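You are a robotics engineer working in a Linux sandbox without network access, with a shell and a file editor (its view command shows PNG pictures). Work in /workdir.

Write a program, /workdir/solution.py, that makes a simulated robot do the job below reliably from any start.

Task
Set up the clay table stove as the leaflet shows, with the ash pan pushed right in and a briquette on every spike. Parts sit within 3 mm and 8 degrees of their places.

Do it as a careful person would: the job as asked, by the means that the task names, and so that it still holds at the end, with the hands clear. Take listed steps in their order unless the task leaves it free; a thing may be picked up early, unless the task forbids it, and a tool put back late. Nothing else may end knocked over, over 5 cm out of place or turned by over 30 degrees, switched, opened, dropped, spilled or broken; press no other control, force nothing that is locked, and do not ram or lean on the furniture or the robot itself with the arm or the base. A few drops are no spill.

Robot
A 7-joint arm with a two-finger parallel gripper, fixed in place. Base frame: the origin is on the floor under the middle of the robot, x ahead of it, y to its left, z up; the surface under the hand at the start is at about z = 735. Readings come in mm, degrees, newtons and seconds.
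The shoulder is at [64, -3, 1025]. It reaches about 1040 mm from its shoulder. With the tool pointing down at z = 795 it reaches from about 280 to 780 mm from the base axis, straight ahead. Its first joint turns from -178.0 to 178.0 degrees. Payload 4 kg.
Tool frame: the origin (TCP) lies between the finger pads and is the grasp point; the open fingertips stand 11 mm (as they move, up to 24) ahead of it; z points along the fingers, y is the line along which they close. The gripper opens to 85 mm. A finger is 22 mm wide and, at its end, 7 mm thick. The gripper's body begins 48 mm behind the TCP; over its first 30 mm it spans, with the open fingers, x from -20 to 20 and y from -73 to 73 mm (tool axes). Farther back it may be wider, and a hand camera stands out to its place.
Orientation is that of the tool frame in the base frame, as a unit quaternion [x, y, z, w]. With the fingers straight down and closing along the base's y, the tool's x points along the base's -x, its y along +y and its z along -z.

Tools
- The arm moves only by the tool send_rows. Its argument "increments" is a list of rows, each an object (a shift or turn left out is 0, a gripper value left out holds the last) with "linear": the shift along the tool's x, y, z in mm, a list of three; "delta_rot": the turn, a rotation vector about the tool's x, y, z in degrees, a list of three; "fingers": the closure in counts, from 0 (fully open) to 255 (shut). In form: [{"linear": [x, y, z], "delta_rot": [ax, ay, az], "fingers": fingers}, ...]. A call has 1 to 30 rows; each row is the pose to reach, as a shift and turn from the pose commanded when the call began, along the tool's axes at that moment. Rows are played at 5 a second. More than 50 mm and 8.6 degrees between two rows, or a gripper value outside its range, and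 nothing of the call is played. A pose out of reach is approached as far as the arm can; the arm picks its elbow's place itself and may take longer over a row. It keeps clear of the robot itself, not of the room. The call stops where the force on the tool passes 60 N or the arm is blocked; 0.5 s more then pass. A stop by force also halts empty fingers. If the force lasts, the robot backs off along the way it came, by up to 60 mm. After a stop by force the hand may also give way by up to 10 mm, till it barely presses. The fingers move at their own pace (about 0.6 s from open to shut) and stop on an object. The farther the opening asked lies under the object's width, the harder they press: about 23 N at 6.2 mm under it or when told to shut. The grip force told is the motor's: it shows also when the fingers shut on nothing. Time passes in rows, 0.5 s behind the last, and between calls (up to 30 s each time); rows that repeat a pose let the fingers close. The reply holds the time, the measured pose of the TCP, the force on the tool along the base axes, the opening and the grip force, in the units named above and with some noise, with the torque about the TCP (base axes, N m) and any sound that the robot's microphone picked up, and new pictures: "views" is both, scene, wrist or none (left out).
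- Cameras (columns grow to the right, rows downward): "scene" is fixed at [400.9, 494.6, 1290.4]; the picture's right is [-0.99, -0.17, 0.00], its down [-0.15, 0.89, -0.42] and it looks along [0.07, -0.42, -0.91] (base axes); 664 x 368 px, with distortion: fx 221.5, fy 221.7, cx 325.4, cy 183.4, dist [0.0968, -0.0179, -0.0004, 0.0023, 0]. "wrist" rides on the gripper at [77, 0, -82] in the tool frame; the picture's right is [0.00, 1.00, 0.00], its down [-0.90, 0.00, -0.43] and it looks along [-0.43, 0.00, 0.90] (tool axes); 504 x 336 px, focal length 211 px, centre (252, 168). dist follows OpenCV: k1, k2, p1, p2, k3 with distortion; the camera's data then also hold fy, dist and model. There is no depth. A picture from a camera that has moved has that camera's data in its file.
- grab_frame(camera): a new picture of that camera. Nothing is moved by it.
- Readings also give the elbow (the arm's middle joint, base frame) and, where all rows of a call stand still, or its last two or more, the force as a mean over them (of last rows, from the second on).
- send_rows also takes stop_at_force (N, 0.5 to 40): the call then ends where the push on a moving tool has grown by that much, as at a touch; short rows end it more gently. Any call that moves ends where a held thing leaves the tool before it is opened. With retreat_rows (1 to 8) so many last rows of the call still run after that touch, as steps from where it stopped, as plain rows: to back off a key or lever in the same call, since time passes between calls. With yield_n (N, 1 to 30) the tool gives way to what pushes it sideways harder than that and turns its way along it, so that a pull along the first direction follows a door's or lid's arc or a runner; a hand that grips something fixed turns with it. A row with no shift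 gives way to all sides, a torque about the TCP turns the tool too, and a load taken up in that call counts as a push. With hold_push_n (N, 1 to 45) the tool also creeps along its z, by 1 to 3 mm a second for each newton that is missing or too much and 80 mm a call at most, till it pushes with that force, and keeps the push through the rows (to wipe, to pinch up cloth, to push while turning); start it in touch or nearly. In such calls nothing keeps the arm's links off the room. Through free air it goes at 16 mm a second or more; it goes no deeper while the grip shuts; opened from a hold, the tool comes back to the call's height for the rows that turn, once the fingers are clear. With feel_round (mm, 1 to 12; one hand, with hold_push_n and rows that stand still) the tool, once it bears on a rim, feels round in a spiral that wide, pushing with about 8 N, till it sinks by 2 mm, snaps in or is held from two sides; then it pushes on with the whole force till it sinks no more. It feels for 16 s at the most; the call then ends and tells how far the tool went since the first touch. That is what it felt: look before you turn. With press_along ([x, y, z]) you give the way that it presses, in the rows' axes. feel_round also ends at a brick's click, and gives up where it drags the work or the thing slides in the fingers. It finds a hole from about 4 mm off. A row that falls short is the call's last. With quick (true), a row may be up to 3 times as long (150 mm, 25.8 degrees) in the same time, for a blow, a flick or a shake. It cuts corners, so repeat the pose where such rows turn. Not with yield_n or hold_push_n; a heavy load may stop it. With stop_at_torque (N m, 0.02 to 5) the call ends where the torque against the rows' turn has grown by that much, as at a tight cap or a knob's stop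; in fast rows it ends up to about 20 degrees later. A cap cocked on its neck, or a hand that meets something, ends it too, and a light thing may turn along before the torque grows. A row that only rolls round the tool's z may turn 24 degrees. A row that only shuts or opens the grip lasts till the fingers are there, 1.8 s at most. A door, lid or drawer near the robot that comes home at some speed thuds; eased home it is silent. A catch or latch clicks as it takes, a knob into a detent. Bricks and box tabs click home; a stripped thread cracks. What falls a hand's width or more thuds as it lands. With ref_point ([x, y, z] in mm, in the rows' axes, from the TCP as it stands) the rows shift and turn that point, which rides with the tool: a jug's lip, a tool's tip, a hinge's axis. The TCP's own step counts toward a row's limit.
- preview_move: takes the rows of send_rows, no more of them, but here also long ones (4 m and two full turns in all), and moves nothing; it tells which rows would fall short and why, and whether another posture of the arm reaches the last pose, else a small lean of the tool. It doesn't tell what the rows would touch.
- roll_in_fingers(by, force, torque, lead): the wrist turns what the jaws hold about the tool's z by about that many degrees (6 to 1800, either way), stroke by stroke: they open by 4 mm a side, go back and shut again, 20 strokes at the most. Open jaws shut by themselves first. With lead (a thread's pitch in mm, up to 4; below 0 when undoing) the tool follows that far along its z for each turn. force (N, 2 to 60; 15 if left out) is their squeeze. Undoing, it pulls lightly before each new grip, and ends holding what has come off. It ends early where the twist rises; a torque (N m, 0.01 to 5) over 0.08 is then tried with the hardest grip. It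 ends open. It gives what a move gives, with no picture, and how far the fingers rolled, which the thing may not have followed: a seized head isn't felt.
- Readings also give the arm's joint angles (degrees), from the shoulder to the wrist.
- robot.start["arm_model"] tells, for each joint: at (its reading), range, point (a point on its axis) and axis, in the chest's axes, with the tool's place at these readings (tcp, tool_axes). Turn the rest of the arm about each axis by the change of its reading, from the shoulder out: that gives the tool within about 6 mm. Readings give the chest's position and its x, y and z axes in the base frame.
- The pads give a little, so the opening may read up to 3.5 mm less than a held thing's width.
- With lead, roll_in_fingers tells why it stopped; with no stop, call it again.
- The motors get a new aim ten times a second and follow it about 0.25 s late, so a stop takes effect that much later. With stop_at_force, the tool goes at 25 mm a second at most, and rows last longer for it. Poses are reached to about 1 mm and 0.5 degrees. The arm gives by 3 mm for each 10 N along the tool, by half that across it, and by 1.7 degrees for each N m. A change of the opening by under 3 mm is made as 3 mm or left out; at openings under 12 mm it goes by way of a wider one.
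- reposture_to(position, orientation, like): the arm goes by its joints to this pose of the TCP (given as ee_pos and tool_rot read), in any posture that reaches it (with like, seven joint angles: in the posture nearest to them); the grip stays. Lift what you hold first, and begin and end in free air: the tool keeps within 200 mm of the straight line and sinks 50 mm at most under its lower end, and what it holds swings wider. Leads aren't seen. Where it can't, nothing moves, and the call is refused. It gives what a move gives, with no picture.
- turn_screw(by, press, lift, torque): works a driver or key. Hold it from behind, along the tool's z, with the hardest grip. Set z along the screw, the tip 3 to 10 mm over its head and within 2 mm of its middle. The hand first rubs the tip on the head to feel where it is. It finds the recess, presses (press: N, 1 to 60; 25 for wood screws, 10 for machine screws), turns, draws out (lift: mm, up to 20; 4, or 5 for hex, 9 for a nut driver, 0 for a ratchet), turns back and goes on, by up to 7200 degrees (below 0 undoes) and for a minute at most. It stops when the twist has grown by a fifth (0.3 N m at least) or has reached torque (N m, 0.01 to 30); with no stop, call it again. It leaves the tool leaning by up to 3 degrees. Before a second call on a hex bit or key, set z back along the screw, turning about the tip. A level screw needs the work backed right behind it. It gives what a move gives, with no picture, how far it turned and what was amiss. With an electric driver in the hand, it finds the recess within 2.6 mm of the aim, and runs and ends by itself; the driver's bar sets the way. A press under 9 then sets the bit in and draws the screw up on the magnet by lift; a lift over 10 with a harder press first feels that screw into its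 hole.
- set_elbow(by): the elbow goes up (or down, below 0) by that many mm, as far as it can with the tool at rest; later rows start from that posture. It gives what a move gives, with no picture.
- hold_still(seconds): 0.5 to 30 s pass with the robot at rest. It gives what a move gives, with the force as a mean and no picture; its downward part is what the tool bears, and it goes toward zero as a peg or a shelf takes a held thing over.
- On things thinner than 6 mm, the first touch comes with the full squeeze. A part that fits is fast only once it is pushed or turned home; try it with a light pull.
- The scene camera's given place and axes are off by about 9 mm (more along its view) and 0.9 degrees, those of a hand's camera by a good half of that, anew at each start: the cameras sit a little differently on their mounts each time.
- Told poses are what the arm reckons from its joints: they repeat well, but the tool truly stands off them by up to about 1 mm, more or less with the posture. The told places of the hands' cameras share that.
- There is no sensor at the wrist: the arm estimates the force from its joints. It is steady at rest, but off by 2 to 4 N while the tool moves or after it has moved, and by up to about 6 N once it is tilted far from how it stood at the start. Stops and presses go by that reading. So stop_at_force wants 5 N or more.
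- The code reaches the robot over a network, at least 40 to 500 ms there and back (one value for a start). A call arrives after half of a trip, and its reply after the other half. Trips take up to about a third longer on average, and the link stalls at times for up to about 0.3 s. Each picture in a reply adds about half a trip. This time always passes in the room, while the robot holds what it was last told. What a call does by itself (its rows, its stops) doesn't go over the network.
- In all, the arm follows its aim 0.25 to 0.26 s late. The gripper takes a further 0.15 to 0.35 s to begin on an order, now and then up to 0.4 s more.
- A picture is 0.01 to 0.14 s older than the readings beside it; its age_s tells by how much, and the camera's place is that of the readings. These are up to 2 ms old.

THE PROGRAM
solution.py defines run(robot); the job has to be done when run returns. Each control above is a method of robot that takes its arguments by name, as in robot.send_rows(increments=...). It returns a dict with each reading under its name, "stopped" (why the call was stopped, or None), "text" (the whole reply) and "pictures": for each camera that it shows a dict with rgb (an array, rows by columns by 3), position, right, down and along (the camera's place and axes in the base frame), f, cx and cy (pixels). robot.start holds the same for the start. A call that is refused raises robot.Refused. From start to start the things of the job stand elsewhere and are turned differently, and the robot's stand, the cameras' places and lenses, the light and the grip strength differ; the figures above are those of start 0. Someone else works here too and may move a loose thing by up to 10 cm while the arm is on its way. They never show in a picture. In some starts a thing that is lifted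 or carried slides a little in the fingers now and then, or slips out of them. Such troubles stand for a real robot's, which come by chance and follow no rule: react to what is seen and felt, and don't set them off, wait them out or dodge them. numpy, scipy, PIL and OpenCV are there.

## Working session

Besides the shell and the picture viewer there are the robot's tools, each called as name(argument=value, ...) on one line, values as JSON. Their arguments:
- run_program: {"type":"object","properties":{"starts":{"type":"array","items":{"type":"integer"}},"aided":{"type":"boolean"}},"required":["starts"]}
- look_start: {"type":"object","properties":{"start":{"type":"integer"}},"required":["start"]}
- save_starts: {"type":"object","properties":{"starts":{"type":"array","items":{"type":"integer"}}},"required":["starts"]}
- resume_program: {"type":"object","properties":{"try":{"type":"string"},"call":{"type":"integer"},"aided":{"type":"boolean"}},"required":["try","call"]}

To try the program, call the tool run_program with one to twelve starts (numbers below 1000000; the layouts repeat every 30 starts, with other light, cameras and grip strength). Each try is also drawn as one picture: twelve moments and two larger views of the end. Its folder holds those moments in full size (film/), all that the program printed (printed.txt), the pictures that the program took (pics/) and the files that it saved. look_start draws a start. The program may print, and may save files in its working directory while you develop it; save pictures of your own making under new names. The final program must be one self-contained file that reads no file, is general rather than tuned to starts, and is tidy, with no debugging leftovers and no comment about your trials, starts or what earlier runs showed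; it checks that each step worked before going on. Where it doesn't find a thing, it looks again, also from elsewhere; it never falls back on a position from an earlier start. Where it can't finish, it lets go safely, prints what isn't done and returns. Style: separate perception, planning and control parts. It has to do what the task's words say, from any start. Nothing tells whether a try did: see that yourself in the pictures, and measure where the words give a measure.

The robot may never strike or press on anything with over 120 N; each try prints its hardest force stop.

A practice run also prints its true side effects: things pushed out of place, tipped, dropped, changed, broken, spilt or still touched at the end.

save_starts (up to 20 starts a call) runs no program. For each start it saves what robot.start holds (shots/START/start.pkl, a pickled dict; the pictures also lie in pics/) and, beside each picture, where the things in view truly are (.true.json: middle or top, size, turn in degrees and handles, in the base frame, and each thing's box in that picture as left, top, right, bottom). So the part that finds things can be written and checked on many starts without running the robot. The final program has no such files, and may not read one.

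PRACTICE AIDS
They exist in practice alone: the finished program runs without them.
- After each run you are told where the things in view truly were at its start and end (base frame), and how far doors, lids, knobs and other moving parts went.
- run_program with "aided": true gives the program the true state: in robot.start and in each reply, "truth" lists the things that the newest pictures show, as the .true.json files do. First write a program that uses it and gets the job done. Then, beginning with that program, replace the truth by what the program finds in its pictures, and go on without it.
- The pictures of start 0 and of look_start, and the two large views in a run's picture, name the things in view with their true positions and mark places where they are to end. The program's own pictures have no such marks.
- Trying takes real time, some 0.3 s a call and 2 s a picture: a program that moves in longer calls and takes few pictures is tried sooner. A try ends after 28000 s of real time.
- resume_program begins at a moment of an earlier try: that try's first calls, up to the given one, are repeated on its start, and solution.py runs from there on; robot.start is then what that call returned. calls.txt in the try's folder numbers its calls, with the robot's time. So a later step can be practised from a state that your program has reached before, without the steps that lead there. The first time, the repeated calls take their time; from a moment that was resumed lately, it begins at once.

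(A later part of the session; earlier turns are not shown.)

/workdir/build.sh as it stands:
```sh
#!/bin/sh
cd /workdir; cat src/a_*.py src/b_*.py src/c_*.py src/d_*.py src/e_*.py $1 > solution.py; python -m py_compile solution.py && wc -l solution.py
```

```bash
cd /workdir && cat src/d_planning.py
```

```text
# =============================================================================
# Planning
# =============================================================================

def beyond(excess, scale):
    """The cost of going past a comfortable limit."""
    return (max(0.0, excess) / scale) ** 2


class Reach:
    """Which tool poses the arm takes comfortably, with its elbow up."""

    def __init__(self, start):
        model = start["arm_model"]
        joints = np.array(model["point"])
        self.shoulder = np.r_[joints[0, :2], joints[1, 2]] + start["chest position"]
        self.upper, self.fore, self.hand = np.linalg.norm(np.diff([*joints[1::2], model["tcp"]], axis=0), axis=1)
        self.longest = 0.992 * (self.upper + self.fore)
        self.shortest = np.linalg.norm(self.upper * heading(0) + self.fore * heading(141))

    def wrist(self, pose):
        return apply(pose, (0, 0, -self.hand)) - self.shoulder

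    def joints(self, pose):
        """The seven joint angles, for a wrist within the arm's length."""
        wrist = self.wrist(pose)
        span = min(np.linalg.norm(wrist), self.longest)
        inner = np.arccos(np.clip([(self.upper ** 2 + span ** 2 - self.fore ** 2) / (2 * self.upper * span),
                                   (span ** 2 - self.upper ** 2 - self.fore ** 2) / (2 * self.upper * self.fore)], -1, 1))
        lift, bend = math.degrees(math.atan2(math.hypot(*wrist[:2]), wrist[2]) - inner[0]), math.degrees(inner[1])
        rest = turn(y=-lift - bend) @ turn(z=-bearing(wrist)) @ pose @ turn(z=180)
        return [bearing(wrist), lift, 0.0, bend, -bearing(rest[:2, 2]), tilt(rest), -bearing(rest[2, :2] * [-1, 1])]

    def strain(self, pose):
        """Near 0 for an easy pose, infinite for one that is not to be tried."""
        _, _, _, bend, twist, nod, roll = self.joints(pose)
        if np.linalg.norm(self.wrist(pose)) > self.longest + 0.1 or bend > 140 or not 6 < nod < 108:
            return math.inf
        if abs(twist) > 110 or abs(roll) > 150:
            return math.inf
        return ((roll / 100) ** 4 + (twist / 70) ** 2 + beyond(36 - bend, 8) + beyond(26 - bend, 2)
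                + beyond(bend - 130, 6) + beyond(18 - nod, 8))

    def within_reach(self, pose):
        """The pose, moved towards the robot or away from it as far as the arm's length and its wrist demand."""
        wrist = self.wrist(pose)
        radius, outwards = math.hypot(*wrist[:2]), heading(bearing(wrist))
        near, far = (math.sqrt(max(0.0, span ** 2 - wrist[2] ** 2)) for span in (self.shortest, self.longest))
        for wanted in [*np.arange(np.clip(radius, near, far), near, -1.0), near]:
            moved = shift(*(wanted - radius) * outwards) @ pose
            if self.joints(moved)[5] < 114:
                break
        return moved


@dataclass
class Grip:
    """A way to hold a part: the tool's pose in its frame, the openings that go with it, and how far it may sag."""
    tool: np.ndarray
    width: float
    opening: float
    release: float
    cost: float = 0.0
    sag: float = 0.0
    along_fingers: bool = False
    blind: bool = False

    def backed_off(self, tool, by):
        """A pose on the way to or from the part."""
        slant = min(by, 35.0) if self.along_fingers else 0.0
        return raised(tool @ shift(z=-slant), by - slant)


def pinch(point, orientation, depth, width):
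    """The tool's pose with the fingertips `depth` beyond the point."""
    return located(orientation, point) @ shift(z=depth - fingertip_reach(width))


def grips_for(thing):
    """The ways in which the thing may be held, whether or not there is room for them."""
    if thing.shape is ASH_PAN:
        for side, lean in ((0, 15), (0, 25), (0, 5), (0, -5), (180, -15)):
            for opening in (40, 28):
                yield Grip(pinch((-83.5, 0, 6.5), hand(side, lean), 0, 18), 18, opening, 30,
                           abs(lean - 15) / 15 + (opening < 40), sag=20, blind=side == 180)
    elif thing.shape is GRATE:
        for side, lean in itertools.product(range(0, 360, 30), (15, 25, 5)):
            yield Grip(pinch((0, 0, 54), hand(side, lean), 12, 18), 18, 44, 34, abs(lean - 15) / 15)
    elif thing.shape is GRILL_PAN:
        # The rim has sixteen facets. It is held best at their corners, but the handles are in the way at two.
        for angle, way in itertools.product([22.5 * corner for corner in range(16) if corner % 8], (1, -1)):
            orientation = turn(z=angle) @ turn(y=15) @ hand(90 * way)
            yield Grip(pinch(116 * heading(angle) + [0, 0, 4], orientation, 0, 4), 4, 17, 17,
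                       2 * (abs(wrap(angle, 180)) < 30), sag=40, along_fingers=True)
    elif tilt(thing.pose) < 25:
        top, width, sides = (BRIQUETTE_HEIGHT - 11, 34.7, 60) if thing.shape is BRIQUETTE else (REST_HEIGHT - 8.5, 24, 30)
        for side, lean, spare in itertools.product(range(0, 360, sides), (12, 22, 32, 2, -12), (22, 11)):
            yield Grip(pinch((0, 0, top), hand(side, lean), thing.shape.corners[:, 2].max() - top, width), width,
                       width + spare, width + 7, abs(lean - 12) / 12 + (spare < 22))
    else:
        yield from grips_for_fallen(thing)


def grips_for_fallen(thing):
    """Grips on a briquette or a pan rest that is not standing: across it, or by its ends."""
    sides = bearing(thing.pose[:3, 2]) + np.arange(0, 360, 90 if tilt(thing.pose) < 165 else 30)
    rolls = (0, 20, -20) if thing.shape is REST else (0,)
    for side, roll, lean in itertools.product(sides, rolls, range(-30, 61, 10)):
        orientation = inverse(thing.pose) @ turn(z=side) @ turn(x=roll) @ hand(0, lean)
        if not 0.2 < abs(orientation[2, 1]) < 0.98:
            width = np.ptp(thing.shape.corners @ orientation[:3, 1])
            for depth, spare in itertools.product((9, 3), (20, 9)):
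                yield Grip(pinch(thing.shape.centre, orientation, depth, width), width, width + spare, width + 12,
                           2 * (depth < 9) + (spare < 20) + abs(roll) / 10 + (lean - 10) ** 2 / 1000)


def ways_down(thing, grip, angles):
    """Orientations in which a held thing may be put down, each with its cost.

    It is tipped from upright by one of the angles about the line between the fingers; with no angles it stays as it
    lies. A small thing may be let go a little short of that, and rocks the rest of the way.
    """
    if not angles:
        return [(0.0, thing.pose)]
    closing = grip.tool[:3, 1]
    slacks = {BRIQUETTE: (0, 8, -8, 16, -16), REST: (0, 10, -10, 20, -20)}.get(thing.shape, (0,))
    return [((slack / 9) ** 2, turn(*(angle + slack) * closing))
            for angle in angles for slack in slacks if abs(closing[2]) < 0.3]


def hanging(pan, grip, angle):
    """The grill pan's pose with its gripped side swung up by that angle about its far side."""
    hinge = pan @ turn(z=bearing(origin(grip.tool))) @ shift(x=-110)
    return hinge @ turn(y=-angle) @ inverse(hinge) @ pan


def clearance(body, obstacles):
    """The smallest gap between a thing and the obstacles, up to 12 mm."""
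    points, gap = apply(body.pose, body.shape.skin), 12.0
    for obstacle in obstacles:
        corners = obstacle.corners
        near = points[((points > corners.min(0) - gap) & (points < corners.max(0) + gap)).all(1)]
        if len(near):
            gap = min(gap, obstacle.gaps(near).min())
            if obstacle.shape.is_small:
                gap = min(gap, body.gaps(corners).min())
    return gap


@dataclass
class Seat:
    """A place for a part. It is lined up at `lead` from there and let go at `short` from there."""
    name: str
    shape: Shape
    pose: np.ndarray
    lead: tuple
    short: tuple = (0, 0, 0)

    def turns(self):
        """The poses in which the part is let go, all alike but for the part's symmetry."""
        return [shift(*self.short) @ self.pose @ turn(z=angle) for angle in range(0, 360, self.shape.period or 30)]

    def errors(self, thing):
        """How far the thing is from this place: in mm, and in degrees."""
        offset = inverse(self.pose) @ thing.pose
        twist = abs(wrap(yaw(offset), self.shape.period)) if self.shape.period else 0.0
        return float(np.linalg.norm(thing.centre - apply(self.pose, self.shape.centre))), math.hypot(tilt(offset), twist)

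    def is_filled(self, thing, at_a_pinch=False):
        """Whether the thing is within 3 mm and 8 degrees of this place, with a margin for the errors of seeing."""
        away, askew = self.errors(thing)
        return away < 2.7 and askew < 7 if at_a_pinch else away < 2.2 and askew < 5.5

    def is_entered(self, thing):
        """Whether the thing needs no more carrying: it is in place, or it is the ash pan part way into its slot."""
        x, y, z = origin(inverse(self.pose) @ thing.pose)
        sliding = self.shape is ASH_PAN and x > -75 and math.hypot(y, z) < 6 and self.errors(thing)[1] < 6
        return sliding or self.is_filled(thing)


def seats(scene):
    """The places in the leaflet's order."""
    stove = scene.stove.pose
    inwards = stove[:3, 0]
    yield Seat("ash pan", ASH_PAN, stove @ shift(-38, 0, SLOT_FLOOR - 0.5), -135 * inwards + 5 * UP, -50 * inwards)
    yield Seat("grate", GRATE, stove @ shift(z=LEDGE_HEIGHT), 64 * UP)
    off_centre = (origin(scene.placed.get("grate", scene.stove).pose) - origin(stove)) * [1, 1, 0]
    for number, spike in enumerate(sorted(SPIKES, key=lambda spike: -spike[0]), 1):
        pose = shift(*0.7 * off_centre) @ stove @ shift(*spike, LEDGE_HEIGHT + GRATE_THICKNESS)
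        yield Seat(f"briquette {number}", BRIQUETTE, pose, 28 * UP)
    for number, pin in enumerate(PINS, 1):
        yield Seat(f"pan rest {number}", REST, stove @ shift(*pin, STOVE_HEIGHT), 22 * UP)
    yield Seat("grill pan", GRILL_PAN, stove @ shift(z=STOVE_HEIGHT + REST_HEIGHT) @ turn(z=90), 7 * UP)


@dataclass
class Plan:
    thing: Thing
    grip: Grip
    goal: np.ndarray
    cost: float


class Planner:
    """Chooses grips and goals that the arm reaches and that leave the hand room."""

    SQUEEZE_FOR_LEVEL_PAN = 25.0

    def __init__(self, scene, reach):
        self.scene, self.reach = scene, reach
        self.squeeze = 23.0

    @property
    def hang(self):
        """How steeply the grill pan has to hang so that the fingers, with their squeeze, bear it by its rim."""
        return min(40.0, math.degrees(math.acos(min(1.0, self.squeeze / self.SQUEEZE_FOR_LEVEL_PAN))))

    def hang_on_the_spot(self, pan, grip):
        """As much of that hang as the arm reaches without drawing the pan away from that pose."""
        for angle in np.arange(self.hang, 0, -2):
            tool = raised(hanging(pan, grip, angle) @ grip.tool, 7)
            if distance(tool, self.reach.within_reach(tool)) < 3:
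                return angle
        return 0.0

    def way_up(self, pan, grip):
        """Tool poses that tip the grill pan up and lift it. On the bench it is drawn nearer, round the stove."""
        scene, aside = self.scene, 0
        on_stove = pan.pose[2, 3] > scene.level + 40
        hang = self.hang_on_the_spot(pan.pose, grip) if on_stove else self.hang
        away, obstacles = heading(bearing(pan.centre - scene.stove.centre)), [scene.stove, *scene.placed.values()]
        for share, lift in ((0.25, 0), (0.5, 0), (0.75, 0), (1, 0), (1, 35), (1, 70)):
            for aside in range(aside, 100, 10):
                pose = shift(*aside * away + lift * UP) @ hanging(pan.pose, grip, share * hang)
                tool = self.reach.within_reach(pose @ grip.tool)
                if on_stove or clearance(Thing(GRILL_PAN, tool @ inverse(grip.tool)), obstacles) > 10:
                    break
            yield tool

    def tightness(self, grip, tool, opening, thing):
        """The cost of bringing the hand to that pose, with that opening, to take or leave the thing."""
        strain = self.reach.strain(tool)
        if strain + self.reach.strain(grip.backed_off(tool, 45)) == math.inf:
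            return math.inf
        obstacles, gap = self.scene.obstacles(thing), math.inf
        for by in (7 if grip.along_fingers else 0, 20, 50, 90):
            gap = min(gap, clearance(Thing(hand_shape(round(opening)), grip.backed_off(tool, by)), obstacles))
            if gap < 0.5:
                return math.inf
        return strain + beyond(6 - gap, 1.5)

    def cost_to_take(self, thing, grip):
        return grip.cost + self.tightness(grip, thing.pose @ grip.tool, grip.opening, thing)

    def cost_to_leave(self, thing, grip, goal, lead):
        tool = goal @ grip.tool
        cost = self.reach.strain(shift(*lead) @ tool) + self.tightness(grip, tool, grip.release, thing)
        if thing.shape is GRILL_PAN and cost < math.inf:
            cost += (self.hang - self.hang_on_the_spot(goal, grip)) / 2
        return cost

    def best_goal(self, thing, grip, goals, lead, limit):
        """The cheapest of the goals for a thing held with that grip, as (cost, goal), if it is under the limit."""
        best = (limit, None)
        options = [(cost + self.reach.strain(goal @ grip.tool), cost, goal) for cost, goal in goals if cost < limit]
        for bound, cost, goal in sorted(options, key=lambda option: option[0]):
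            if bound >= best[0]:
                break
            cost += self.cost_to_leave(thing, grip, goal, lead)
            if cost < best[0]:
                best = (cost, goal)
        return best

    def takings(self, things):
        """All ways to take one of the things, as plans without a goal, the cheapest first."""
        plans = [Plan(thing, grip, None, self.cost_to_take(thing, grip)) for thing in things for grip in grips_for(thing)]
        return sorted((plan for plan in plans if plan.cost < math.inf), key=lambda plan: plan.cost)

    def transfer(self, takings, goals, lead):
        """The best plan that goes on from one of the takings to a goal, or None. `goals` lists a taking's goals."""
        best = Plan(None, None, None, math.inf)
        for taking in takings:
            if taking.cost >= best.cost:
                break
            cost, goal = self.best_goal(taking.thing, taking.grip, goals(taking), lead, best.cost - taking.cost)
            if goal is not None:
                best = replace(taking, goal=goal, cost=taking.cost + cost)
        return best if best.thing else None

    def fill(self, seat, parts):
        """The best plan that brings one of the parts to the seat, or None."""
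        takings = self.takings([part for part in parts if tilt(part.pose) < 25])
        goals = [(0.0, goal) for goal in seat.turns()]
        return self.transfer([taking for taking in takings if not taking.grip.blind], lambda taking: goals, seat.lead)

    def pushing_grip(self, pan, home):
        """A grip near the end of the ash pan's handle that leaves the hand room all the way in."""
        grips = [Grip(pinch((-87, 0, 6.5), hand(0, lean), 0, 18), 18, 34, 28, abs(lean - 15) / 5) for lean in (15, 20, 10)]
        return min(grips, key=lambda grip: self.cost_to_take(pan, grip) + self.cost_to_leave(pan, grip, home, 60 * UP))

    def runway(self):
        return Thing(RUNWAY, self.scene.stove.pose)

    def in_the_way(self, seat):
        """Loose things that lie in the place, or where the part has to pass."""
        spaces = [Thing(seat.shape, seat.pose), Thing(seat.shape, shift(*seat.lead) @ seat.pose)]
        if seat.shape is ASH_PAN:
            spaces.append(self.runway())
        return [thing for thing in self.scene.loose if any(thing.gap_to(space) < 0 for space in spaces)]

    def spare_spots(self, thing):
        """Some free spots on the board, each with the turns in which the thing fits there, roomy and near ones first."""
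        scene = self.scene
        others = scene.things(thing) + ([] if "ash pan" in scene.placed else [self.runway()])
        spots = apply(scene.board.pose, [(x, y, 25) for x in range(-130, 100, 30) for y in range(-400, 401, 30)])
        rooms = np.min([other.gaps(spots) for other in others], axis=0).clip(None, 150)
        radii = np.linalg.norm((spots - self.reach.shoulder)[:, :2], axis=1)
        merits = rooms - np.linalg.norm(spots - thing.centre, axis=1) / 15 - np.abs(radii - 560) / 4
        count, spacing = (5, 70) if thing.shape.is_small else (16, 20)
        angles = range(-90, 91, 30) if thing.shape is ASH_PAN else range(0, 360, 30)
        found = []
        for index in np.argsort(-merits):
            spot = shift(*spots[index, :2])
            if len(found) < count and rooms[index] > 45 and all(distance(spot, other) > spacing for other, _ in found):
                places = {angle: Thing(thing.shape, spot @ resting(thing.shape, turn(z=angle), scene.level))
                          for angle in angles}
                fitting = [angle for angle, place in places.items() if scene.on_board(place.corners).all()
                           and all(place.gap_to(other) > 10 for other in others)]
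                found += [(spot, fitting)] if fitting else []
        return found

    def set_aside(self, thing):
        """A plan that leaves the thing on a free spot: standing if it can be, else nearer to that, else as it lies."""
        def goals(taking):
            return [(cost, spot @ resting(thing.shape, turn(z=angle) @ orientation, self.scene.level))
                    for cost, orientation in ways_down(thing, taking.grip, tipped) for angle in angles]

        stages = [(0, 180) if thing.shape is BRIQUETTE else (0,)]
        stages += [(90, -90)] if tilt(thing.pose) > 165 else []
        stages += [()] if tilt(thing.pose) > 25 else []
        takings = self.takings([thing])
        for tipped, (spot, angles) in itertools.product(stages, self.spare_spots(thing) if takings else []):
            if plan := self.transfer(takings, goals, 20 * UP):
                return plan
        return None

    def way_out(self, parts):
        """A plan that sets one of the parts aside, or else a loose thing that is next to one, or None."""
        gaps = {thing: min(thing.gap_to(part) for part in parts) for thing in self.scene.loose if thing not in parts}
        neighbours = sorted((thing for thing in gaps if gaps[thing] < 60), key=gaps.get)
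        return next(filter(None, map(self.set_aside, [*parts, *neighbours])), None)
```

```bash
cd /workdir && sed -n 1,290p src/e_control.py
```

```text
# =============================================================================
# Control
# =============================================================================

class Setback(Exception):
    """A step did not go as planned; the scene has to be looked at again."""


class OutOfReach(Setback):
    """The arm stopped short of a pose without touching anything."""


class Arm:
    """Moves the tool through poses in the base frame and keeps the latest readings."""

    OPENINGS = (0.0, 8.3, 17.9, 32.0, 45.1, 57.9, 72.0, 85.0)
    COUNTS = (255, 230, 200, 160, 120, 80, 40, 0)
    ROWS_PER_CALL = 30

    def __init__(self, robot):
        self.robot, self.reading = robot, robot.start
        self.reach = Reach(robot.start)
        self.aim = self.pose
        self.camera = Camera(robot.start["pictures"]["wrist"], self.pose)

    @property
    def pose(self):
        pose = shift(*self.reading["ee_pos"])
        pose[:3, :3] = Rotation.from_quat(self.reading["tool_rot"]).as_matrix()
        return pose

    @property
    def opening(self):
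        return self.reading["opening"]

    @property
    def azimuth(self):
        return bearing(self.reach.wrist(self.aim))

    @property
    def is_twisted(self):
        """Whether the elbow has wandered off to one side or the wrist has flipped over."""
        return np.abs(np.subtract(self.reading["joint angles"], self.reach.joints(self.pose))).max() > 50

    def _play(self, poses, opening=None, **options):
        """Plays the poses as rows. Returns False where a stop ended them early."""
        for first in range(0, len(poses), self.ROWS_PER_CALL):
            batch = poses[first:first + self.ROWS_PER_CALL]
            steps = [inverse(self.aim) @ pose for pose in batch]
            rows = [{"linear": origin(step).tolist(), "delta_rot": rotation_vector(step).tolist()} for step in steps]
            if opening is not None:
                for row in rows:
                    row["fingers"] = int(round(np.interp(opening, self.OPENINGS, self.COUNTS)))
            self.reading = self.robot.send_rows(increments=rows, **options)
            self.aim = batch[-1]
            if self.reading["stopped"]:
                self.aim = self.pose
                return False
            if "out of reach" in self.reading["text"] or distance(self.aim, self.pose) > 25:
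                self.aim = self.pose
                raise OutOfReach("the arm fell short of a pose")
        return True

    def _line(self, start, end, step):
        """Poses from start to end, eased at both ends. The camera never swings through the robot's side."""
        (lean0, side0), (lean1, side1) = lean_and_side(start), lean_and_side(end)
        arm0, arm1 = (bearing(origin(pose) - self.reach.shoulder) for pose in (start, end))
        side0, side1 = arm0 + wrap(side0 - arm0), arm1 + wrap(side1 - arm1)
        if abs(wrap(side1 - side0)) < 10:
            side1 = side0 + wrap(side1 - side0)

        def pose_at(share):
            orientation = turn(z=side0 + share * (side1 - side0)) @ turn(*(lean0 + share * (lean1 - lean0))) @ hand(0)
            position = origin(start) + share * (origin(end) - origin(start))
            return self.reach.within_reach(located(orientation, position))

        eighths = list(itertools.pairwise(map(pose_at, np.linspace(0, 1, 9))))
        pace = max(max(distance(a, b) / step, angle_between(a, b) / min(8.0, step / 4)) for a, b in eighths)
        count = max(1, math.ceil(1.6 * 8 * pace))
        return [pose_at(share) for share in (1 - np.cos(np.pi * np.arange(1, count + 1) / count)) / 2]

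    def move(self, *stations, step=45.0, opening=None):
        """Goes through the stations in free air."""
        poses, last = [], self.aim
        for station in stations:
            if distance(last, station) + angle_between(last, station) > 0.05:
                poses += self._line(last, station, step)
                last = poses[-1]
        if not self._play(poses + [last], opening):
            raise Setback(f"a move was stopped ({self.reading['stopped']})")
        lag = inverse(self.aim) @ self.pose
        self.aim = self.aim @ shift(*0.6 * origin(lag)) @ turn(*0.6 * rotation_vector(lag))

    def settle_at(self, pose):
        """Goes to a pose close by, and corrects until the readings agree with it."""
        for _ in range(4):
            self.move(pose, step=15)
            if distance(self.pose, pose) < 0.4 and angle_between(self.pose, pose) < 0.3:
                break

    def feel_to(self, pose, last=10.0, force=8.0):
        """Goes straight to the pose, slowly over the `last` mm. Returns False where it met something before."""
        start, length = self.aim, distance(self.aim, pose)
        slow = min(last, length)
        ways = [*np.linspace(0, length - slow, math.ceil((length - slow) / 6) + 1)[1:],
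                *np.linspace(length - slow, length, math.ceil(slow / 2) + 1)[1:], length]
        swing = rotation_vector(inverse(start) @ pose)
        poses = [located(start @ turn(*share * swing), origin(start) + share * (origin(pose) - origin(start)))
                 for share in np.array(ways) / max(length, 1e-6)]
        return self._play(poses, stop_at_force=force)

    def feel_round(self, radius=4.0, force=10.0):
        """Feels downwards for a hole or a peg, in a spiral."""
        self._play([self.aim] * 3, hold_push_n=force, feel_round=radius, press_along=(-UP @ self.aim[:3, :3]).tolist())
        self.aim = self.pose

    def set_opening(self, opening):
        self._play([self.aim] * 3, opening)

    def look(self):
        self._play([self.aim], views="wrist")
        return View(self.reading["pictures"]["wrist"], self.pose, self.opening, self.camera)

    def straighten(self, height):
        """Brings the arm, by its joints, into a plain posture with the elbow up and the hand at that height."""
        for radius in (560, 500, 420):
            position = self.reach.shoulder + radius * heading(self.azimuth)
            pose = at_height(located(hand(self.azimuth, 12), position), height)
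            try:
                self.reading = self.robot.reposture_to(position=origin(pose).tolist(), like=self.reach.joints(pose),
                                                       orientation=Rotation.from_matrix(pose[:3, :3]).as_quat().tolist())
            except self.robot.Refused:
                continue
            self.aim = self.pose
            return

    def camera_at(self, position, orientation):
        """The tool pose with that orientation which puts the camera at the position."""
        return located(orientation, position - apply(orientation, origin(self.camera.mount)))

    def vantage(self, target, side, away, lean=25):
        """A tool pose from which the camera, turned to that side, has the target in the middle of its picture."""
        outwards = bearing(target - self.reach.shoulder)
        poses = []
        for extra in (0, 10, -10, 20, -20, 30, -30):
            orientation = turn(*extra * heading(outwards - 90)) @ hand(side, lean)
            poses.append(self.camera_at(target - away * (orientation @ self.camera.mount)[:3, 2], orientation))
        return min(poses, key=lambda pose: round(min(self.reach.strain(pose), 99) / 3))


class Job:
    """Puts the parts in their places one after the other, and starts a step afresh where it goes wrong."""

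    TABLE_HEIGHT, SURVEY_HEIGHT, FREE_HEIGHT = 735.0, 1110.0, 1075.0
    # Stations of the camera: x, y, and the side of the hand that it is on.
    SURVEY = ((530, -130, -90), (530, 90, -90), (530, 20, 90), (530, 220, 90), (530, 400, 90), (530, 560, 90))
    SECOND_SURVEY = ((480, -330, -90), (680, -200, -20), (700, 30, 0), (680, 300, 20), (600, 520, 40), (380, 600, 110))
    ATTEMPTS = 12
    HEADROOM = 22.0

    def __init__(self, robot):
        self.arm = Arm(robot)
        self.scene = self.planner = None
        self.held, self.grip, self.grasp = None, None, None
        self.hints, self.attempts = [], collections.Counter()

    # ----- Getting about -----

    def lowest(self, tool):
        """The height of the lowest point of the hand, and of what it holds, with the tool at that pose."""
        points = hand_shape(round(self.arm.opening)).corners
        if self.held:
            points = np.vstack([points, apply(self.grasp, self.held.shape.corners)])
        return apply(tool, points)[:, 2].min()

    def overhead(self, tool):
        """The pose, raised until it is above everything on the bench."""
        top = self.scene.top if self.scene else self.TABLE_HEIGHT + 200
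        headroom = self.HEADROOM + (self.grip.sag if self.held else 0.0)
        return raised(tool, max(0.0, top + headroom - self.lowest(tool)))

    def untwist(self):
        arm = self.arm
        if arm.is_twisted:
            with contextlib.suppress(OutOfReach):
                arm.move(self.overhead(arm.aim), at_height(arm.aim, max(arm.aim[2, 3], self.FREE_HEIGHT)))
            arm.straighten(self.FREE_HEIGHT)

    def travel(self, tool, opening=None):
        if not self.held:
            self.untwist()
        self.arm.move(self.overhead(self.arm.aim), self.overhead(tool), tool, opening=opening)

    def look_from(self, tool):
        with contextlib.suppress(OutOfReach):
            self.travel(tool, opening=85)
        return self.arm.look()

    # ----- Finding things -----

    def sweep(self, stations):
        """Views of the bench from above, beginning at the nearer end."""
        poses = [self.arm.camera_at((x, y, self.SURVEY_HEIGHT), hand(side, 25)) for x, y, side in stations]
        if distance(self.arm.aim, poses[-1]) < distance(self.arm.aim, poses[0]):
            poses.reverse()
        return [self.look_from(pose) for pose in poses]

    def look_around(self, target, stations):
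        """Views of a point; each station is the camera's side relative to the arm, its distance, and a lean."""
        outwards, views = bearing(target - self.arm.reach.shoulder), []
        if stations[0][0] * self.arm.reading["joint angles"][6] < 0:
            stations = stations[::-1]
        for side, away, lean in stations:
            tool = self.arm.reach.within_reach(self.overhead(self.arm.vantage(target, outwards + side, away, lean)))
            while clearance(Thing(hand_shape(85), tool), self.scene.bounds) < 10:
                tool = raised(tool, 20)
            views.append(self.look_from(tool))
        return views

    def look_into_stove(self):
        mouth = apply(self.scene.stove.pose, (0, 0, STOVE_HEIGHT))
        return self.look_around(mouth, ((80, 200, 15), (0, 200, 30), (-80, 200, 15)))

    def study_stove(self, stove):
        """Close views of the stove from several sides, with which its pose and the camera's are refined."""
        mouth = apply(stove.pose, (0, 0, STOVE_HEIGHT))
        return self.look_around(mouth, ((95, 200, 10), (0, 270, 30), (0, 170, 15), (-95, 200, 10)))

    def find_bench(self):
        """Finds the stove, calibrates the camera on it, and finds the loose parts."""
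        views = []
        for stations in (self.SURVEY, self.SECOND_SURVEY):
            views += self.sweep(stations)
            stove = max(find_stove(views, self.TABLE_HEIGHT + BOARD_THICKNESS), key=evidence)
            self.scene = Scene(stove)
            views += self.study_stove(stove)
            stove = max(facings(calibrate(self.arm.camera, stove, views), views), key=evidence)
            stove = calibrate(self.arm.camera, stove, views)
            if stove.support > BELIEVED:
                self.scene = Scene(stove)
                self.planner = Planner(self.scene, self.arm.reach)
                self.scene.find_loose(views)
                self.study_small_things(lambda thing: tilt(thing.pose) > 3)
                return
        raise Setback("the stove was not found")

    def find_stove_again(self, views):
        """Follows the stove to where it has been moved, if it can be seen there."""
        scene = self.scene
        stove = min(find_stove(views, scene.level), key=lambda way: angle_between(way.pose, scene.stove.pose))
        if stove.support > FAINT:
            motion = stove.pose @ inverse(scene.stove.pose)
            parts = [Thing(thing.shape, motion @ thing.pose) for thing in scene.placed.values()]
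            stove = fit(stove, views + self.study_stove(stove), parts, ON_A_SURFACE)
            if stove.support > CONFIRMED:
                scene.move_stove(stove)

    def find_again(self):
        """Looks for the loose parts anew, from more and more places while one is not accounted for."""
        scene, views = self.scene, self.sweep(self.SURVEY)
        if scene.lacks_stove(views, scene.things(scene.stove)):
            self.find_stove_again(views)
        known = [thing for thing in scene.loose if thing not in scene.refuted]
        hints = known + self.hints + [Thing(seat.shape, seat.pose) for seat in self.open_seats()]
        scene.find_loose(views, hints)
        for more in (self.look_into_stove, lambda: self.sweep(self.SECOND_SURVEY)):
            if any(map(scene.missing, KIT)):
                views += more()
                scene.find_loose(views, hints)
        self.study_small_things(lambda thing: tilt(thing.pose) > 3 or all(
            distance(thing.pose, other.pose) > 3 for other in known))

    def study_small_things(self, is_doubtful):
        """Looks at doubtful briquettes and pan rests from both of their ends and from one side."""
        for thing in [thing for thing in self.scene.loose if thing.shape.is_small and is_doubtful(thing)]:
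            outwards = bearing(thing.centre - self.arm.reach.shoulder)
            side = wrap(bearing(thing.pose[:3, 2]) - outwards, 180) if 20 < tilt(thing.pose) < 160 else 0.0
            stations = ((side, 200, -10), (side, 200, 55), (side - math.copysign(80, side), 180, 15))
            self.scene.settle(thing, self.look_around(thing.centre, stations))

    # ----- Taking and leaving -----

    def take(self, thing, grip):
        """Grips the thing after a last look from just above."""
        arm, tool = self.arm, thing.pose @ grip.tool
        above = max(thing.corners[:, 2].max() + 20, self.scene.level + 75) - self.lowest(tool)
        self.travel(grip.backed_off(tool, above), opening=grip.opening)
        if not self.scene.follow(thing, arm.look()):
```

```bash
cd /workdir && sed -n 290,560p src/e_control.py; cat dev/probe.py dev/fault.py dev/chk.py
```

```text
        if not self.scene.follow(thing, arm.look()):
            raise Setback(f"things are not where they were around the {thing.shape.name}")
        if self.planner.cost_to_take(thing, grip) == math.inf:
            raise Setback(f"there is no room to take the {thing.shape.name} that way")
        self.close_on(thing, grip, above)
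        self.held, self.grip, self.grasp = thing, grip, inverse(arm.pose) @ thing.pose
        self.grasp[1, 3] = inverse(grip.tool)[1, 3]  # The fingers have centred it between them.
        self.scene.loose.remove(thing)
        self.planner.squeeze = arm.reading["finger_force"]

    def close_on(self, thing, grip, above):
        """Comes down to the thing from that far above it and shuts the fingers on it."""
        arm, tool = self.arm, thing.pose @ grip.tool
        arm.settle_at(grip.backed_off(tool, above))
        if not grip.along_fingers or arm.feel_to(grip.backed_off(tool, 35), last=0):
            arm.feel_to(tool, last=8)
        if distance(arm.pose, tool) > 4:
            self.back_off(grip)
            raise Setback(f"the hand met something on its way to the {thing.shape.name}")
        arm.set_opening(0)
        if not max(1.5, grip.width - 6) < arm.opening < grip.width + 6:
            arm.set_opening(grip.opening)
            self.back_off(grip)
            raise Setback(f"the fingers did not close on the {thing.shape.name}")

    def back_off(self, grip):
        self.arm.move(grip.backed_off(self.arm.aim, 35), grip.backed_off(self.arm.aim, 65), step=20)

    def has_hold(self):
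        return self.arm.opening > max(1.5, self.grip.width - 8)

    def check_hold(self):
        if not self.has_hold():
            raise Setback(f"the {self.held.shape.name} slipped out of the fingers")

    def measure_grasp(self):
        """Sees how the part sits in the fingers now. Returns the view."""
        view = self.arm.look()
        self.check_hold()
        found = find_in_hand(self.held.shape, self.grasp, view, self.scene.things())
        if found.support > FAINT and not self.grip.blind:
            self.grasp = inverse(self.arm.pose) @ found.pose
        return view

    def take_bearings(self):
        """Measures the grasp. Returns the stove's apparent shift in the same picture."""
        views = [self.measure_grasp()]
        others = [Thing(self.held.shape, self.arm.pose @ self.grasp), *self.scene.things(self.scene.stove)]
        if self.scene.lacks_stove(views, others):
            raise Setback("the stove is not where it was")
        return self.scene.drift(views, others)

    def tool_for(self, pose):
        """The tool pose that gives the held part that pose."""
        return pose @ inverse(self.grasp)

    def lift(self):
        pan = self.held.shape is GRILL_PAN
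        self.arm.move(*self.planner.way_up(self.held, self.grip) if pan else [raised(self.arm.aim, 30)], step=15)

    def carry(self, goal, lead):
        """Brings the held part above the goal. The grill pan, which may hang, is brought down far side first."""
        arm, grip, planner = self.arm, self.grip, self.planner
        if self.held.shape is not GRILL_PAN:
            return self.travel(self.overhead(self.tool_for(shift(*lead) @ goal)))
        hang = planner.hang_on_the_spot(goal, grip)
        self.travel(raised(self.overhead(hanging(goal, grip, hang) @ grip.tool), 4 * (planner.hang - hang)))
        self.measure_grasp()
        hang = tilt(arm.pose @ self.grasp)
        stations = [arm.reach.within_reach(self.tool_for(shift(*lead) @ hanging(goal, grip, angle)))
                    for angle in np.linspace(hang, 0, 1 + math.ceil(hang / 12))]
        arm.move(at_height(stations[0], arm.aim[2, 3]), step=20)
        for station in stations:
            if not arm.feel_to(station, last=0, force=12):
                break

    def line_up(self, goal, lead):
        """Brings the held part to its lead in front of the goal. Returns the goal as the camera has it there."""
        arm = self.arm
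        drift = self.take_bearings()
        for _ in range(3):
            tool = self.tool_for(drift @ shift(*lead) @ goal)
            arm.move(at_height(tool, max(tool[2, 3], arm.aim[2, 3])), step=20)
            if distance(arm.aim, tool) > 3 and not arm.feel_to(tool, last=0):
                arm.move(raised(arm.aim, 25), step=15)
            drift = self.take_bearings()
            if distance(self.tool_for(drift @ shift(*lead) @ goal), arm.pose) < 3:
                break
        else:
            raise Setback(f"the {self.held.shape.name} could not be lined up")
        if self.planner.cost_to_leave(self.held, replace(self.grip, tool=inverse(self.grasp)), goal, lead) == math.inf:
            raise Setback(f"the {self.held.shape.name} sits too badly in the fingers")
        arm.settle_at(self.tool_for(drift @ shift(*lead) @ goal))
        return drift @ goal

    def lower(self, end, last):
        """Feels the held part down to where the tool is at `end`. A wide part is centred once more on the way."""
        arm = self.arm
        if not self.held.shape.is_small:
            if not arm.feel_to(raised(end, 4), last=last - 4):
                return
            arm.settle_at(raised(end, 4))
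        arm.feel_to(raised(end, -0.8), last=last)

    def put(self, goal, lead, on_peg=False):
        """Brings the part just gripped to the goal, feels it home and lets go of it."""
        arm = self.arm
        if distance(self.held.pose, goal) < 15 and angle_between(self.held.pose, goal) < 10:
            arm.move(raised(arm.aim, lead[2]), step=12)
        else:
            self.lift()
            self.carry(goal, lead)
        for again in (False, True):
            end = self.tool_for(self.line_up(goal, lead))
            start = arm.aim
            if math.hypot(*lead[:2]) < 1 or arm.feel_to(raised(end, lead[2]), last=0, force=10):
                self.lower(end, last=min(lead[2], 26))
            if again and on_peg and self.has_hold() and 5 < distance(arm.pose, end) < lead[2]:
                arm.feel_round()
            self.check_hold()
            if distance(arm.pose, end) < 5:
                return self.let_go()
            arm.move(start, step=15)
        raise Setback(f"the {self.held.shape.name} would not go into its place")

    def let_go(self):
        """Opens the fingers and backs off. Returns the thing where it was left."""
        thing = Thing(self.held.shape, self.arm.pose @ self.grasp)
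        self.hints, self.held = [thing], None
        self.arm.set_opening(self.grip.release)
        self.back_off(self.grip)
        return thing

    def make_way(self, things):
        """Puts one of the loose things, or one that hems it in, on a free spot, better placed for what is to come."""
        plan = self.planner.way_out(things)
        if not plan:
            raise Setback(f"there is no way to take the {things[0].shape.name}")
        self.take(plan.thing, plan.grip)
        self.put(plan.goal, 20 * UP)
        self.find_again()

    def free_hand(self):
        """Leaves the hand empty and above the bench. A part that it still holds goes back where it came from."""
        arm = self.arm
        if self.held and self.has_hold():
            self.untwist()
            self.carry(self.held.pose, 20 * UP)
            tool = self.tool_for(self.held.pose)
            if arm.feel_to(raised(tool, 20), last=0):
                arm.feel_to(raised(tool, -3), last=23)
            self.let_go()
        self.held = None
        with contextlib.suppress(OutOfReach):
            arm.move(self.overhead(arm.aim), step=20)

    # ----- The steps of the leaflet -----

    def open_seats(self):
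        return [seat for seat in seats(self.scene) if seat.name not in self.scene.placed]

    def push_home(self, thing, seat):
        """Takes the ash pan, which lies in its slot, by the handle once more and pushes it straight to its stop."""
        arm, inwards = self.arm, seat.pose[:3, 0]
        thing = Thing(ASH_PAN, shift(*(origin(thing.pose) - origin(seat.pose)) * [1, 1, 0]) @ seat.pose)
        grip = self.planner.pushing_grip(thing, seat.pose)
        home = seat.pose @ grip.tool
        self.travel(raised(thing.pose @ grip.tool, 60), opening=grip.opening)
        self.close_on(thing, grip, 60)
        if arm.feel_to(shift(*-12 * inwards) @ home, last=0, force=12):
            arm.settle_at(shift(*-12 * inwards) @ home)
            arm.feel_to(shift(*6 * inwards) @ home, last=18)
        arm.set_opening(grip.release)
        self.back_off(grip)

    def inspect(self, seat, left):
        """The part as it is seen now; `left` is how the hand left it."""
        scene, expected = self.scene, Thing(seat.shape, seat.pose)
        if seat.shape.is_small:
            self.travel(self.overhead(self.arm.aim), opening=85)
            found = scene.seated(expected, [self.arm.look()])
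            if found.support > BELIEVED and seat.is_filled(found):
                return found
        views = self.look_around(expected.centre, ((50, 250, 20), (0, 260, 40), (-50, 250, 20)))
        found = likelier(scene.seated(expected, views), scene.seated(left, views))
        if found.support < FAINT:
            raise Setback(f"the {seat.shape.name} is not seen in its place")
        return found

    def review(self):
        """Checks the parts in place once more, before the grill pan hides them."""
        scene, views = self.scene, self.look_into_stove()
        for seat in seats(scene):
            if seat.name in scene.placed:
                found = scene.seated(scene.placed[seat.name], views)
                if found.shown > 40 and (found.support < ABSENT or seat.errors(found)[0] > 4):
                    del scene.placed[seat.name]
                    self.hints = [found]
                    raise Setback(f"the {seat.name} has left its place")

    def attempt(self, seat):
        """One move towards filling the seat. The part counts as placed only once it is seen there."""
        scene, planner = self.scene, self.planner
        blockers = planner.in_the_way(seat)
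        parts = [thing for thing in blockers or scene.loose if thing.shape is seat.shape]
        if len(blockers) > min(1, len(parts)):
            return self.make_way([thing for thing in blockers if thing not in parts] or blockers)
        if not parts:
            raise Setback(f"no {seat.shape.name} was found")
        thing = min(parts, key=seat.errors)
        if seat.is_entered(thing):
            scene.loose.remove(thing)
            self.travel(self.overhead(self.arm.vantage(thing.centre, self.arm.azimuth, 200)))
        else:
            if seat.shape is GRILL_PAN and not blockers:
                self.review()
            plan = planner.fill(seat, parts)
            if not plan:
                return self.make_way(parts)
            self.take(plan.thing, plan.grip)
            thing = self.put(plan.goal, seat.lead, on_peg=seat.shape.is_small)
        if seat.shape is ASH_PAN:
            self.push_home(thing, seat)
        thing = self.inspect(seat, thing)
        if seat.is_filled(thing, at_a_pinch=self.attempts[seat.name] > 3):
            scene.placed[seat.name] = thing
        else:
            scene.loose.append(thing)

    def set_up(self):
        self.arm.straighten(max(self.arm.pose[2, 3], self.FREE_HEIGHT))
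        self.find_bench()
        upset = False
        while self.open_seats():
            seat = self.open_seats()[0]
            self.attempts[seat.name] += 1
            if self.attempts[seat.name] > self.ATTEMPTS:
                raise Setback(f"the {seat.name} could not be put in its place")
            try:
                if upset:
                    self.free_hand()
                    self.find_again()
                    upset = False
                self.attempt(seat)
            except (Setback, self.arm.robot.Refused) as setback:
                print(f"{seat.name}: {setback}")
                upset = True


def run(robot):
    job = Job(robot)
    try:
        job.set_up()
        print("The stove is set up.")
    except (Setback, robot.Refused) as trouble:
        undone = ", ".join(seat.name for seat in job.open_seats()) if job.scene else "any of the parts"
        print(f"Stopped: {trouble}. Not put in place: {undone}.")
    try:
        job.free_hand()
    except (Setback, robot.Refused) as trouble:
        print(f"The hand could not be freed: {trouble}.")


# ---- development probe ----
import pickle, time as _time
np.set_printoptions(precision=1, suppress=True, linewidth=200)
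_LOG = open('log.txt', 'w')
_J = [None]
def _log(*a):
    t = _J[0].arm.reading['t'] if _J[0] else 0
    print(f'[{t:6.1f} c{_N[0]}]', *a, file=_LOG, flush=True)
_N = [0]; _VIEWS = []
_print = print
def print(*a, **k):
    _print(*a, **k)
    if 'file' not in k: _log('!!', *a)
def _wrap(cls, name, after):
    f = getattr(cls, name) if cls else globals()[name]
    def g(*a, **k):
        r = f(*a, **k); after(r, *a, **k); return r
    if cls: setattr(cls, name, g)
    else: globals()[name] = g
def _d(t): return f'{t.shape.name} {t.centre} tilt {tilt(t.pose):.1f} yaw {yaw(t.pose):.1f} sup {t.support:.2f}/{t.shown}'
def _truth(arm, t):
    T = [x for x in arm.reading.get('truth') or [] if t.shape.name in x['name']]
    if not T: return ''
    x = min(T, key=lambda x: np.linalg.norm(t.centre - x['centre'])); return f" ERR {t.centre - x['centre']} tt {x['tilt']}"
class _Robot:
    def __init__(s, r): s._r = r; s.start = r.start; s.Refused = r.Refused
    def __getattr__(s, n):
        def f(**k):
            _N[0] += 1; r = getattr(s._r, n)(**k)
            extra = [l for l in r['text'].split('\n') if not l.startswith(('t:', 'ee_pos', 'tool_rot', 'contact_force', 'wrist_torque', 'opening', 'finger_force', 'joint angles', 'elbow', 'chest', 'joints allow', 'picture', 'wrist', 'truth', 'mean'))]
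            if r['stopped'] or extra: _log('  reply', r['stopped'], r['ee_pos'], r['contact_force'], r['opening'], ' | '.join(extra)[:260])
            return r
        return f
def _looked(v, arm):
    _VIEWS.append(dict(image=arm.reading['pictures']['wrist'], tool=arm.pose, opening=arm.opening, mount=arm.camera.mount, truth=arm.reading.get('truth'), call=_N[0]))
_wrap(Arm, 'look', _looked)
_wrap(Job, '__init__', lambda r, j, robot: _J.__setitem__(0, j))
_wrap(Scene, 'find_loose', lambda r, s, *a: _log('found (v%d)' % (len(_VIEWS) - 1), _d(s.stove), *['\n      ' + _d(t) for t in s.loose]))
_wrap(Scene, 'follow', lambda r, s, t, v: _log('follow v%d' % (len(_VIEWS) - 1), r, _d(rated(t, [v], s.things(t))), _truth(_J[0].arm, t)))
_wrap(Scene, 'seated', lambda r, s, t, v: _log('seated v%d' % (len(_VIEWS) - 1), _d(r), 'moved', r.centre - t.centre, _truth(_J[0].arm, r)))
_wrap(Scene, 'settle', lambda r, s, t, v: _log('settle v%d' % (len(_VIEWS) - 1), _d(t), '=>', 'gone' if t in s.refuted else _d(s.loose[-1]) + _truth(_J[0].arm, s.loose[-1])))
_wrap(Arm, 'straighten', lambda r, a, h: _log('straightened', a.reading['joint angles']))
_wrap(Scene, 'drift', lambda r, s, v, h: _log('   drift', origin(r)))
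_wrap(Seat, 'is_filled', lambda r, s, t, **k: s.errors(t)[0] < 20 and _log('   errors', s.name, np.array(s.errors(t))))
def _inhand(r, shape, grasp, v, o):
    old = Thing(shape, v.hand.pose @ grasp); R = v.hand.pose[:3, :3]
    _log('in hand v%d' % (len(_VIEWS) - 1), f'{shape.name} sup {r.support:.2f}/{r.shown} slide', R.T @ (r.centre - old.centre), rotation_vector(inverse(v.hand.pose) @ r.pose @ inverse(old.pose) @ v.hand.pose), f'w {_J[0].arm.opening}', _truth(_J[0].arm, r))
_wrap(None, 'find_in_hand', _inhand)
_wrap(Planner, 'transfer', lambda r, *a, **k: _log('plan', r and (r.thing.shape.name, r.thing.centre, round(r.cost, 1), lean_and_side(r.thing.pose @ r.grip.tool), lean_and_side(r.goal @ r.grip.tool)[1], r.grip.opening)))
_f = Job.let_go
_LAST = [None]
def _insp(r, j, seat, left):
    if seat.shape is GRILL_PAN and _LAST[0] is not None:
        tool, grip = _LAST[0]; nominal = tool @ inverse(grip.tool); g = np.linalg.norm(grip.tool[:2, 3]); out = apply(nominal, grip.tool[:3, 3]) - origin(nominal); a = bearing(out)
        _log('   pan: seen - nominal (towards grip, across, up)', apply(turn(z=-a), origin(r.pose) - origin(nominal)), 'seen - left', apply(turn(z=-a), origin(r.pose) - origin(left.pose)), 'nominal tilt', apply(turn(z=-a), nominal[:3, 2]) * 57.3)
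_wrap(Job, 'inspect', _insp)
def _lg(j):
    _LAST[0] = j.arm.pose, j.grip
    _log('let go', j.held.shape.name, Thing(j.held.shape, j.arm.pose @ j.grasp).centre, j.arm.reading['contact_force'], j.arm.reading['joint angles']); return _f(j)
Job.let_go = _lg
_run = run
def run(robot):
    try: _run(_Robot(robot))
    finally:
        _log('end', _time.process_time()); pickle.dump(_VIEWS, open('views.pkl', 'wb'))

# ---- injected drops (practice only) ----
_DROPS = {'ash pan': 1, 'grate': 1, 'briquette': 1, 'pan rest': 3, 'grill pan': 1}
_take = Job.take
def _take_and_drop(j, thing, grip):
    _take(j, thing, grip)
    if _DROPS.get(thing.shape.name, 0) > 0 and tilt(thing.pose) < 10:
        j.lift()
        _DROPS[thing.shape.name] -= 1
        arm = j.arm; poses = arm._line(arm.aim, j.overhead(arm.aim), 45)
        steps = [inverse(arm.aim) @ p for p in poses + [poses[-1]] * 4]
        k = int(np.random.default_rng(int(thing.centre[0] * 100)).integers(0, len(poses)))
        rows = [{'linear': origin(s).tolist(), 'delta_rot': rotation_vector(s).tolist(), 'fingers': 255 if i < k else int(np.interp(grip.width + 12, arm.OPENINGS, arm.COUNTS))} for i, s in enumerate(steps)]
        arm.reading = arm.robot.send_rows(increments=rows); arm.aim = arm.pose
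        arm.set_opening(0); _log('DROPPED', thing.shape.name, k, len(poses))
        raise Setback('injected drop')
Job.take = _take_and_drop
from lib import *
import re
for d in sorted(glob.glob(f'/workdir/runs/{sys.argv[1]}*')):
    V=pickle.load(open(d+'/views.pkl','rb'));log=open(d+'/log.txt').read();last={}
    S=None
    for x in V:
        for t in x['truth'] or []:
            if t['name']=='clay table stove': S=np.array(t['centre'][:2])
    if S is None: continue
    sp={'ash pan':[(-38,0,772)],'spiked grate':[(0,0,822)],'short charcoal briquette':[(*s,822) for s in SPIKES],'pan rest':[(*s,858) for s in PINS],'domed grill pan':[(0,0,901)]}
    per={'ash pan':(360,-90),'spiked grate':(60,30),'short charcoal briquette':(60,30),'domed grill pan':(180,90)}
    for x in V:
        for t in x['truth'] or []:
            for i,p in enumerate(sp.get(t['name'],[])):
                e=np.array(t['centre'])-np.r_[S,0]-p
                if np.linalg.norm(e)<25: last[t['name'],i]=(np.linalg.norm(e),abs(wrap(t['yaw']-per[t['name']][1],per[t['name']][0])) if t['name'] in per else 0,t['tilt'])
    print(d[-11:],len(last),' '.join(f'{k[0].split()[-1][:3]}:{v[0]:.1f}/{v[1]:.0f}/{v[2]}' for k,v in last.items()),'letgo',len(re.findall('let go',log)),'str',len(re.findall('straightened',log)),'oor',len(re.findall('out of reach',log)))
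```

```bash
cd /workdir && cat dev/plan1.py && ./build.sh && timeout 560 dev/py dev/plan1.py 2>&1 | tail -50
```

```text
from lib import *
import json
exec(open('/workdir/src/d_planning.py').read())
def layout(s):
    d=pickle.load(open(f'/workdir/shots/{s}/start.pkl','rb'));T={}
    for f in glob.glob(f'/workdir/shots/{s}/pics/*.true.json'):
        j=json.load(open(f)); j=j if isinstance(j,list) else j.get('things',j)
        for t in j: T[(t['name'],tuple(t['centre']))]=t
    th=[t for t in from_truth(T.values()) if t.shape is not STOVE]
    g=[t for t in th if t.shape is GRATE][0].centre
    sc=Scene(Thing(STOVE,shift(g[0]-30,g[1]+235,745)));sc.loose=th
    for t in th:
        if t.t['tilt']>60: t.pose=shift(*t.centre[:2])@resting(t.shape,turn(z=80)@ON_ITS_SIDE,735)
        elif t.t['tilt']>2 and t.shape is ASH_PAN: t.pose=shift(*t.centre)@turn(y=-4)@shift(*-t.centre)@t.pose
    return sc,Reach(d)
def desc(tool,R): 
    return f"{R.joints(tool)[6]:.0f}"
if __name__=='__main__':
  for s in (range(30) if len(sys.argv)<2 else map(int,sys.argv[1:])):
    sc,R=layout(s);P=Planner(sc,R);t0=time.time();o=[]
    for seat in seats(sc):
        for k in range(8):
            bl=P.in_the_way(seat)
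            c=[t for t in bl or sc.loose if t.shape is seat.shape]
            if len(bl)>min(1,len(c)): c=[t for t in bl if t not in c] or bl;p=None
            elif not c: o.append('none');p=None;break
            else: p=P.fill(seat,c)
            if p: break
            p=P.way_out(c);o.append(f'[aside {seat.name} {p and (p.thing.shape.name,round(p.cost,1),p.goal[:3,3].round(),round(yaw(p.goal)),round(tilt(p.goal)))}]')
            if not p: break
            t=standing(Thing(p.thing.shape,p.goal))
            p.thing.pose=shift(*t.centre[:2])@resting(t.shape,turn(z=yaw(t.pose)),745) if tilt(t.pose)<25 else t.pose
        if not p: o.append('FAIL '+seat.name);continue
        o.append(f'{p.cost:.1f}');sc.loose.remove(p.thing);sc.placed[seat.name]=Thing(seat.shape,seat.pose)
    print(s,origin(sc.stove.pose)[:2],' '.join(o),f'{time.time()-t0:.0f}s',flush=True)
1761 solution.py
python3.13: can't open file '/workdir/dev/dev/plan1.py': [Errno 2] No such file or directory
```

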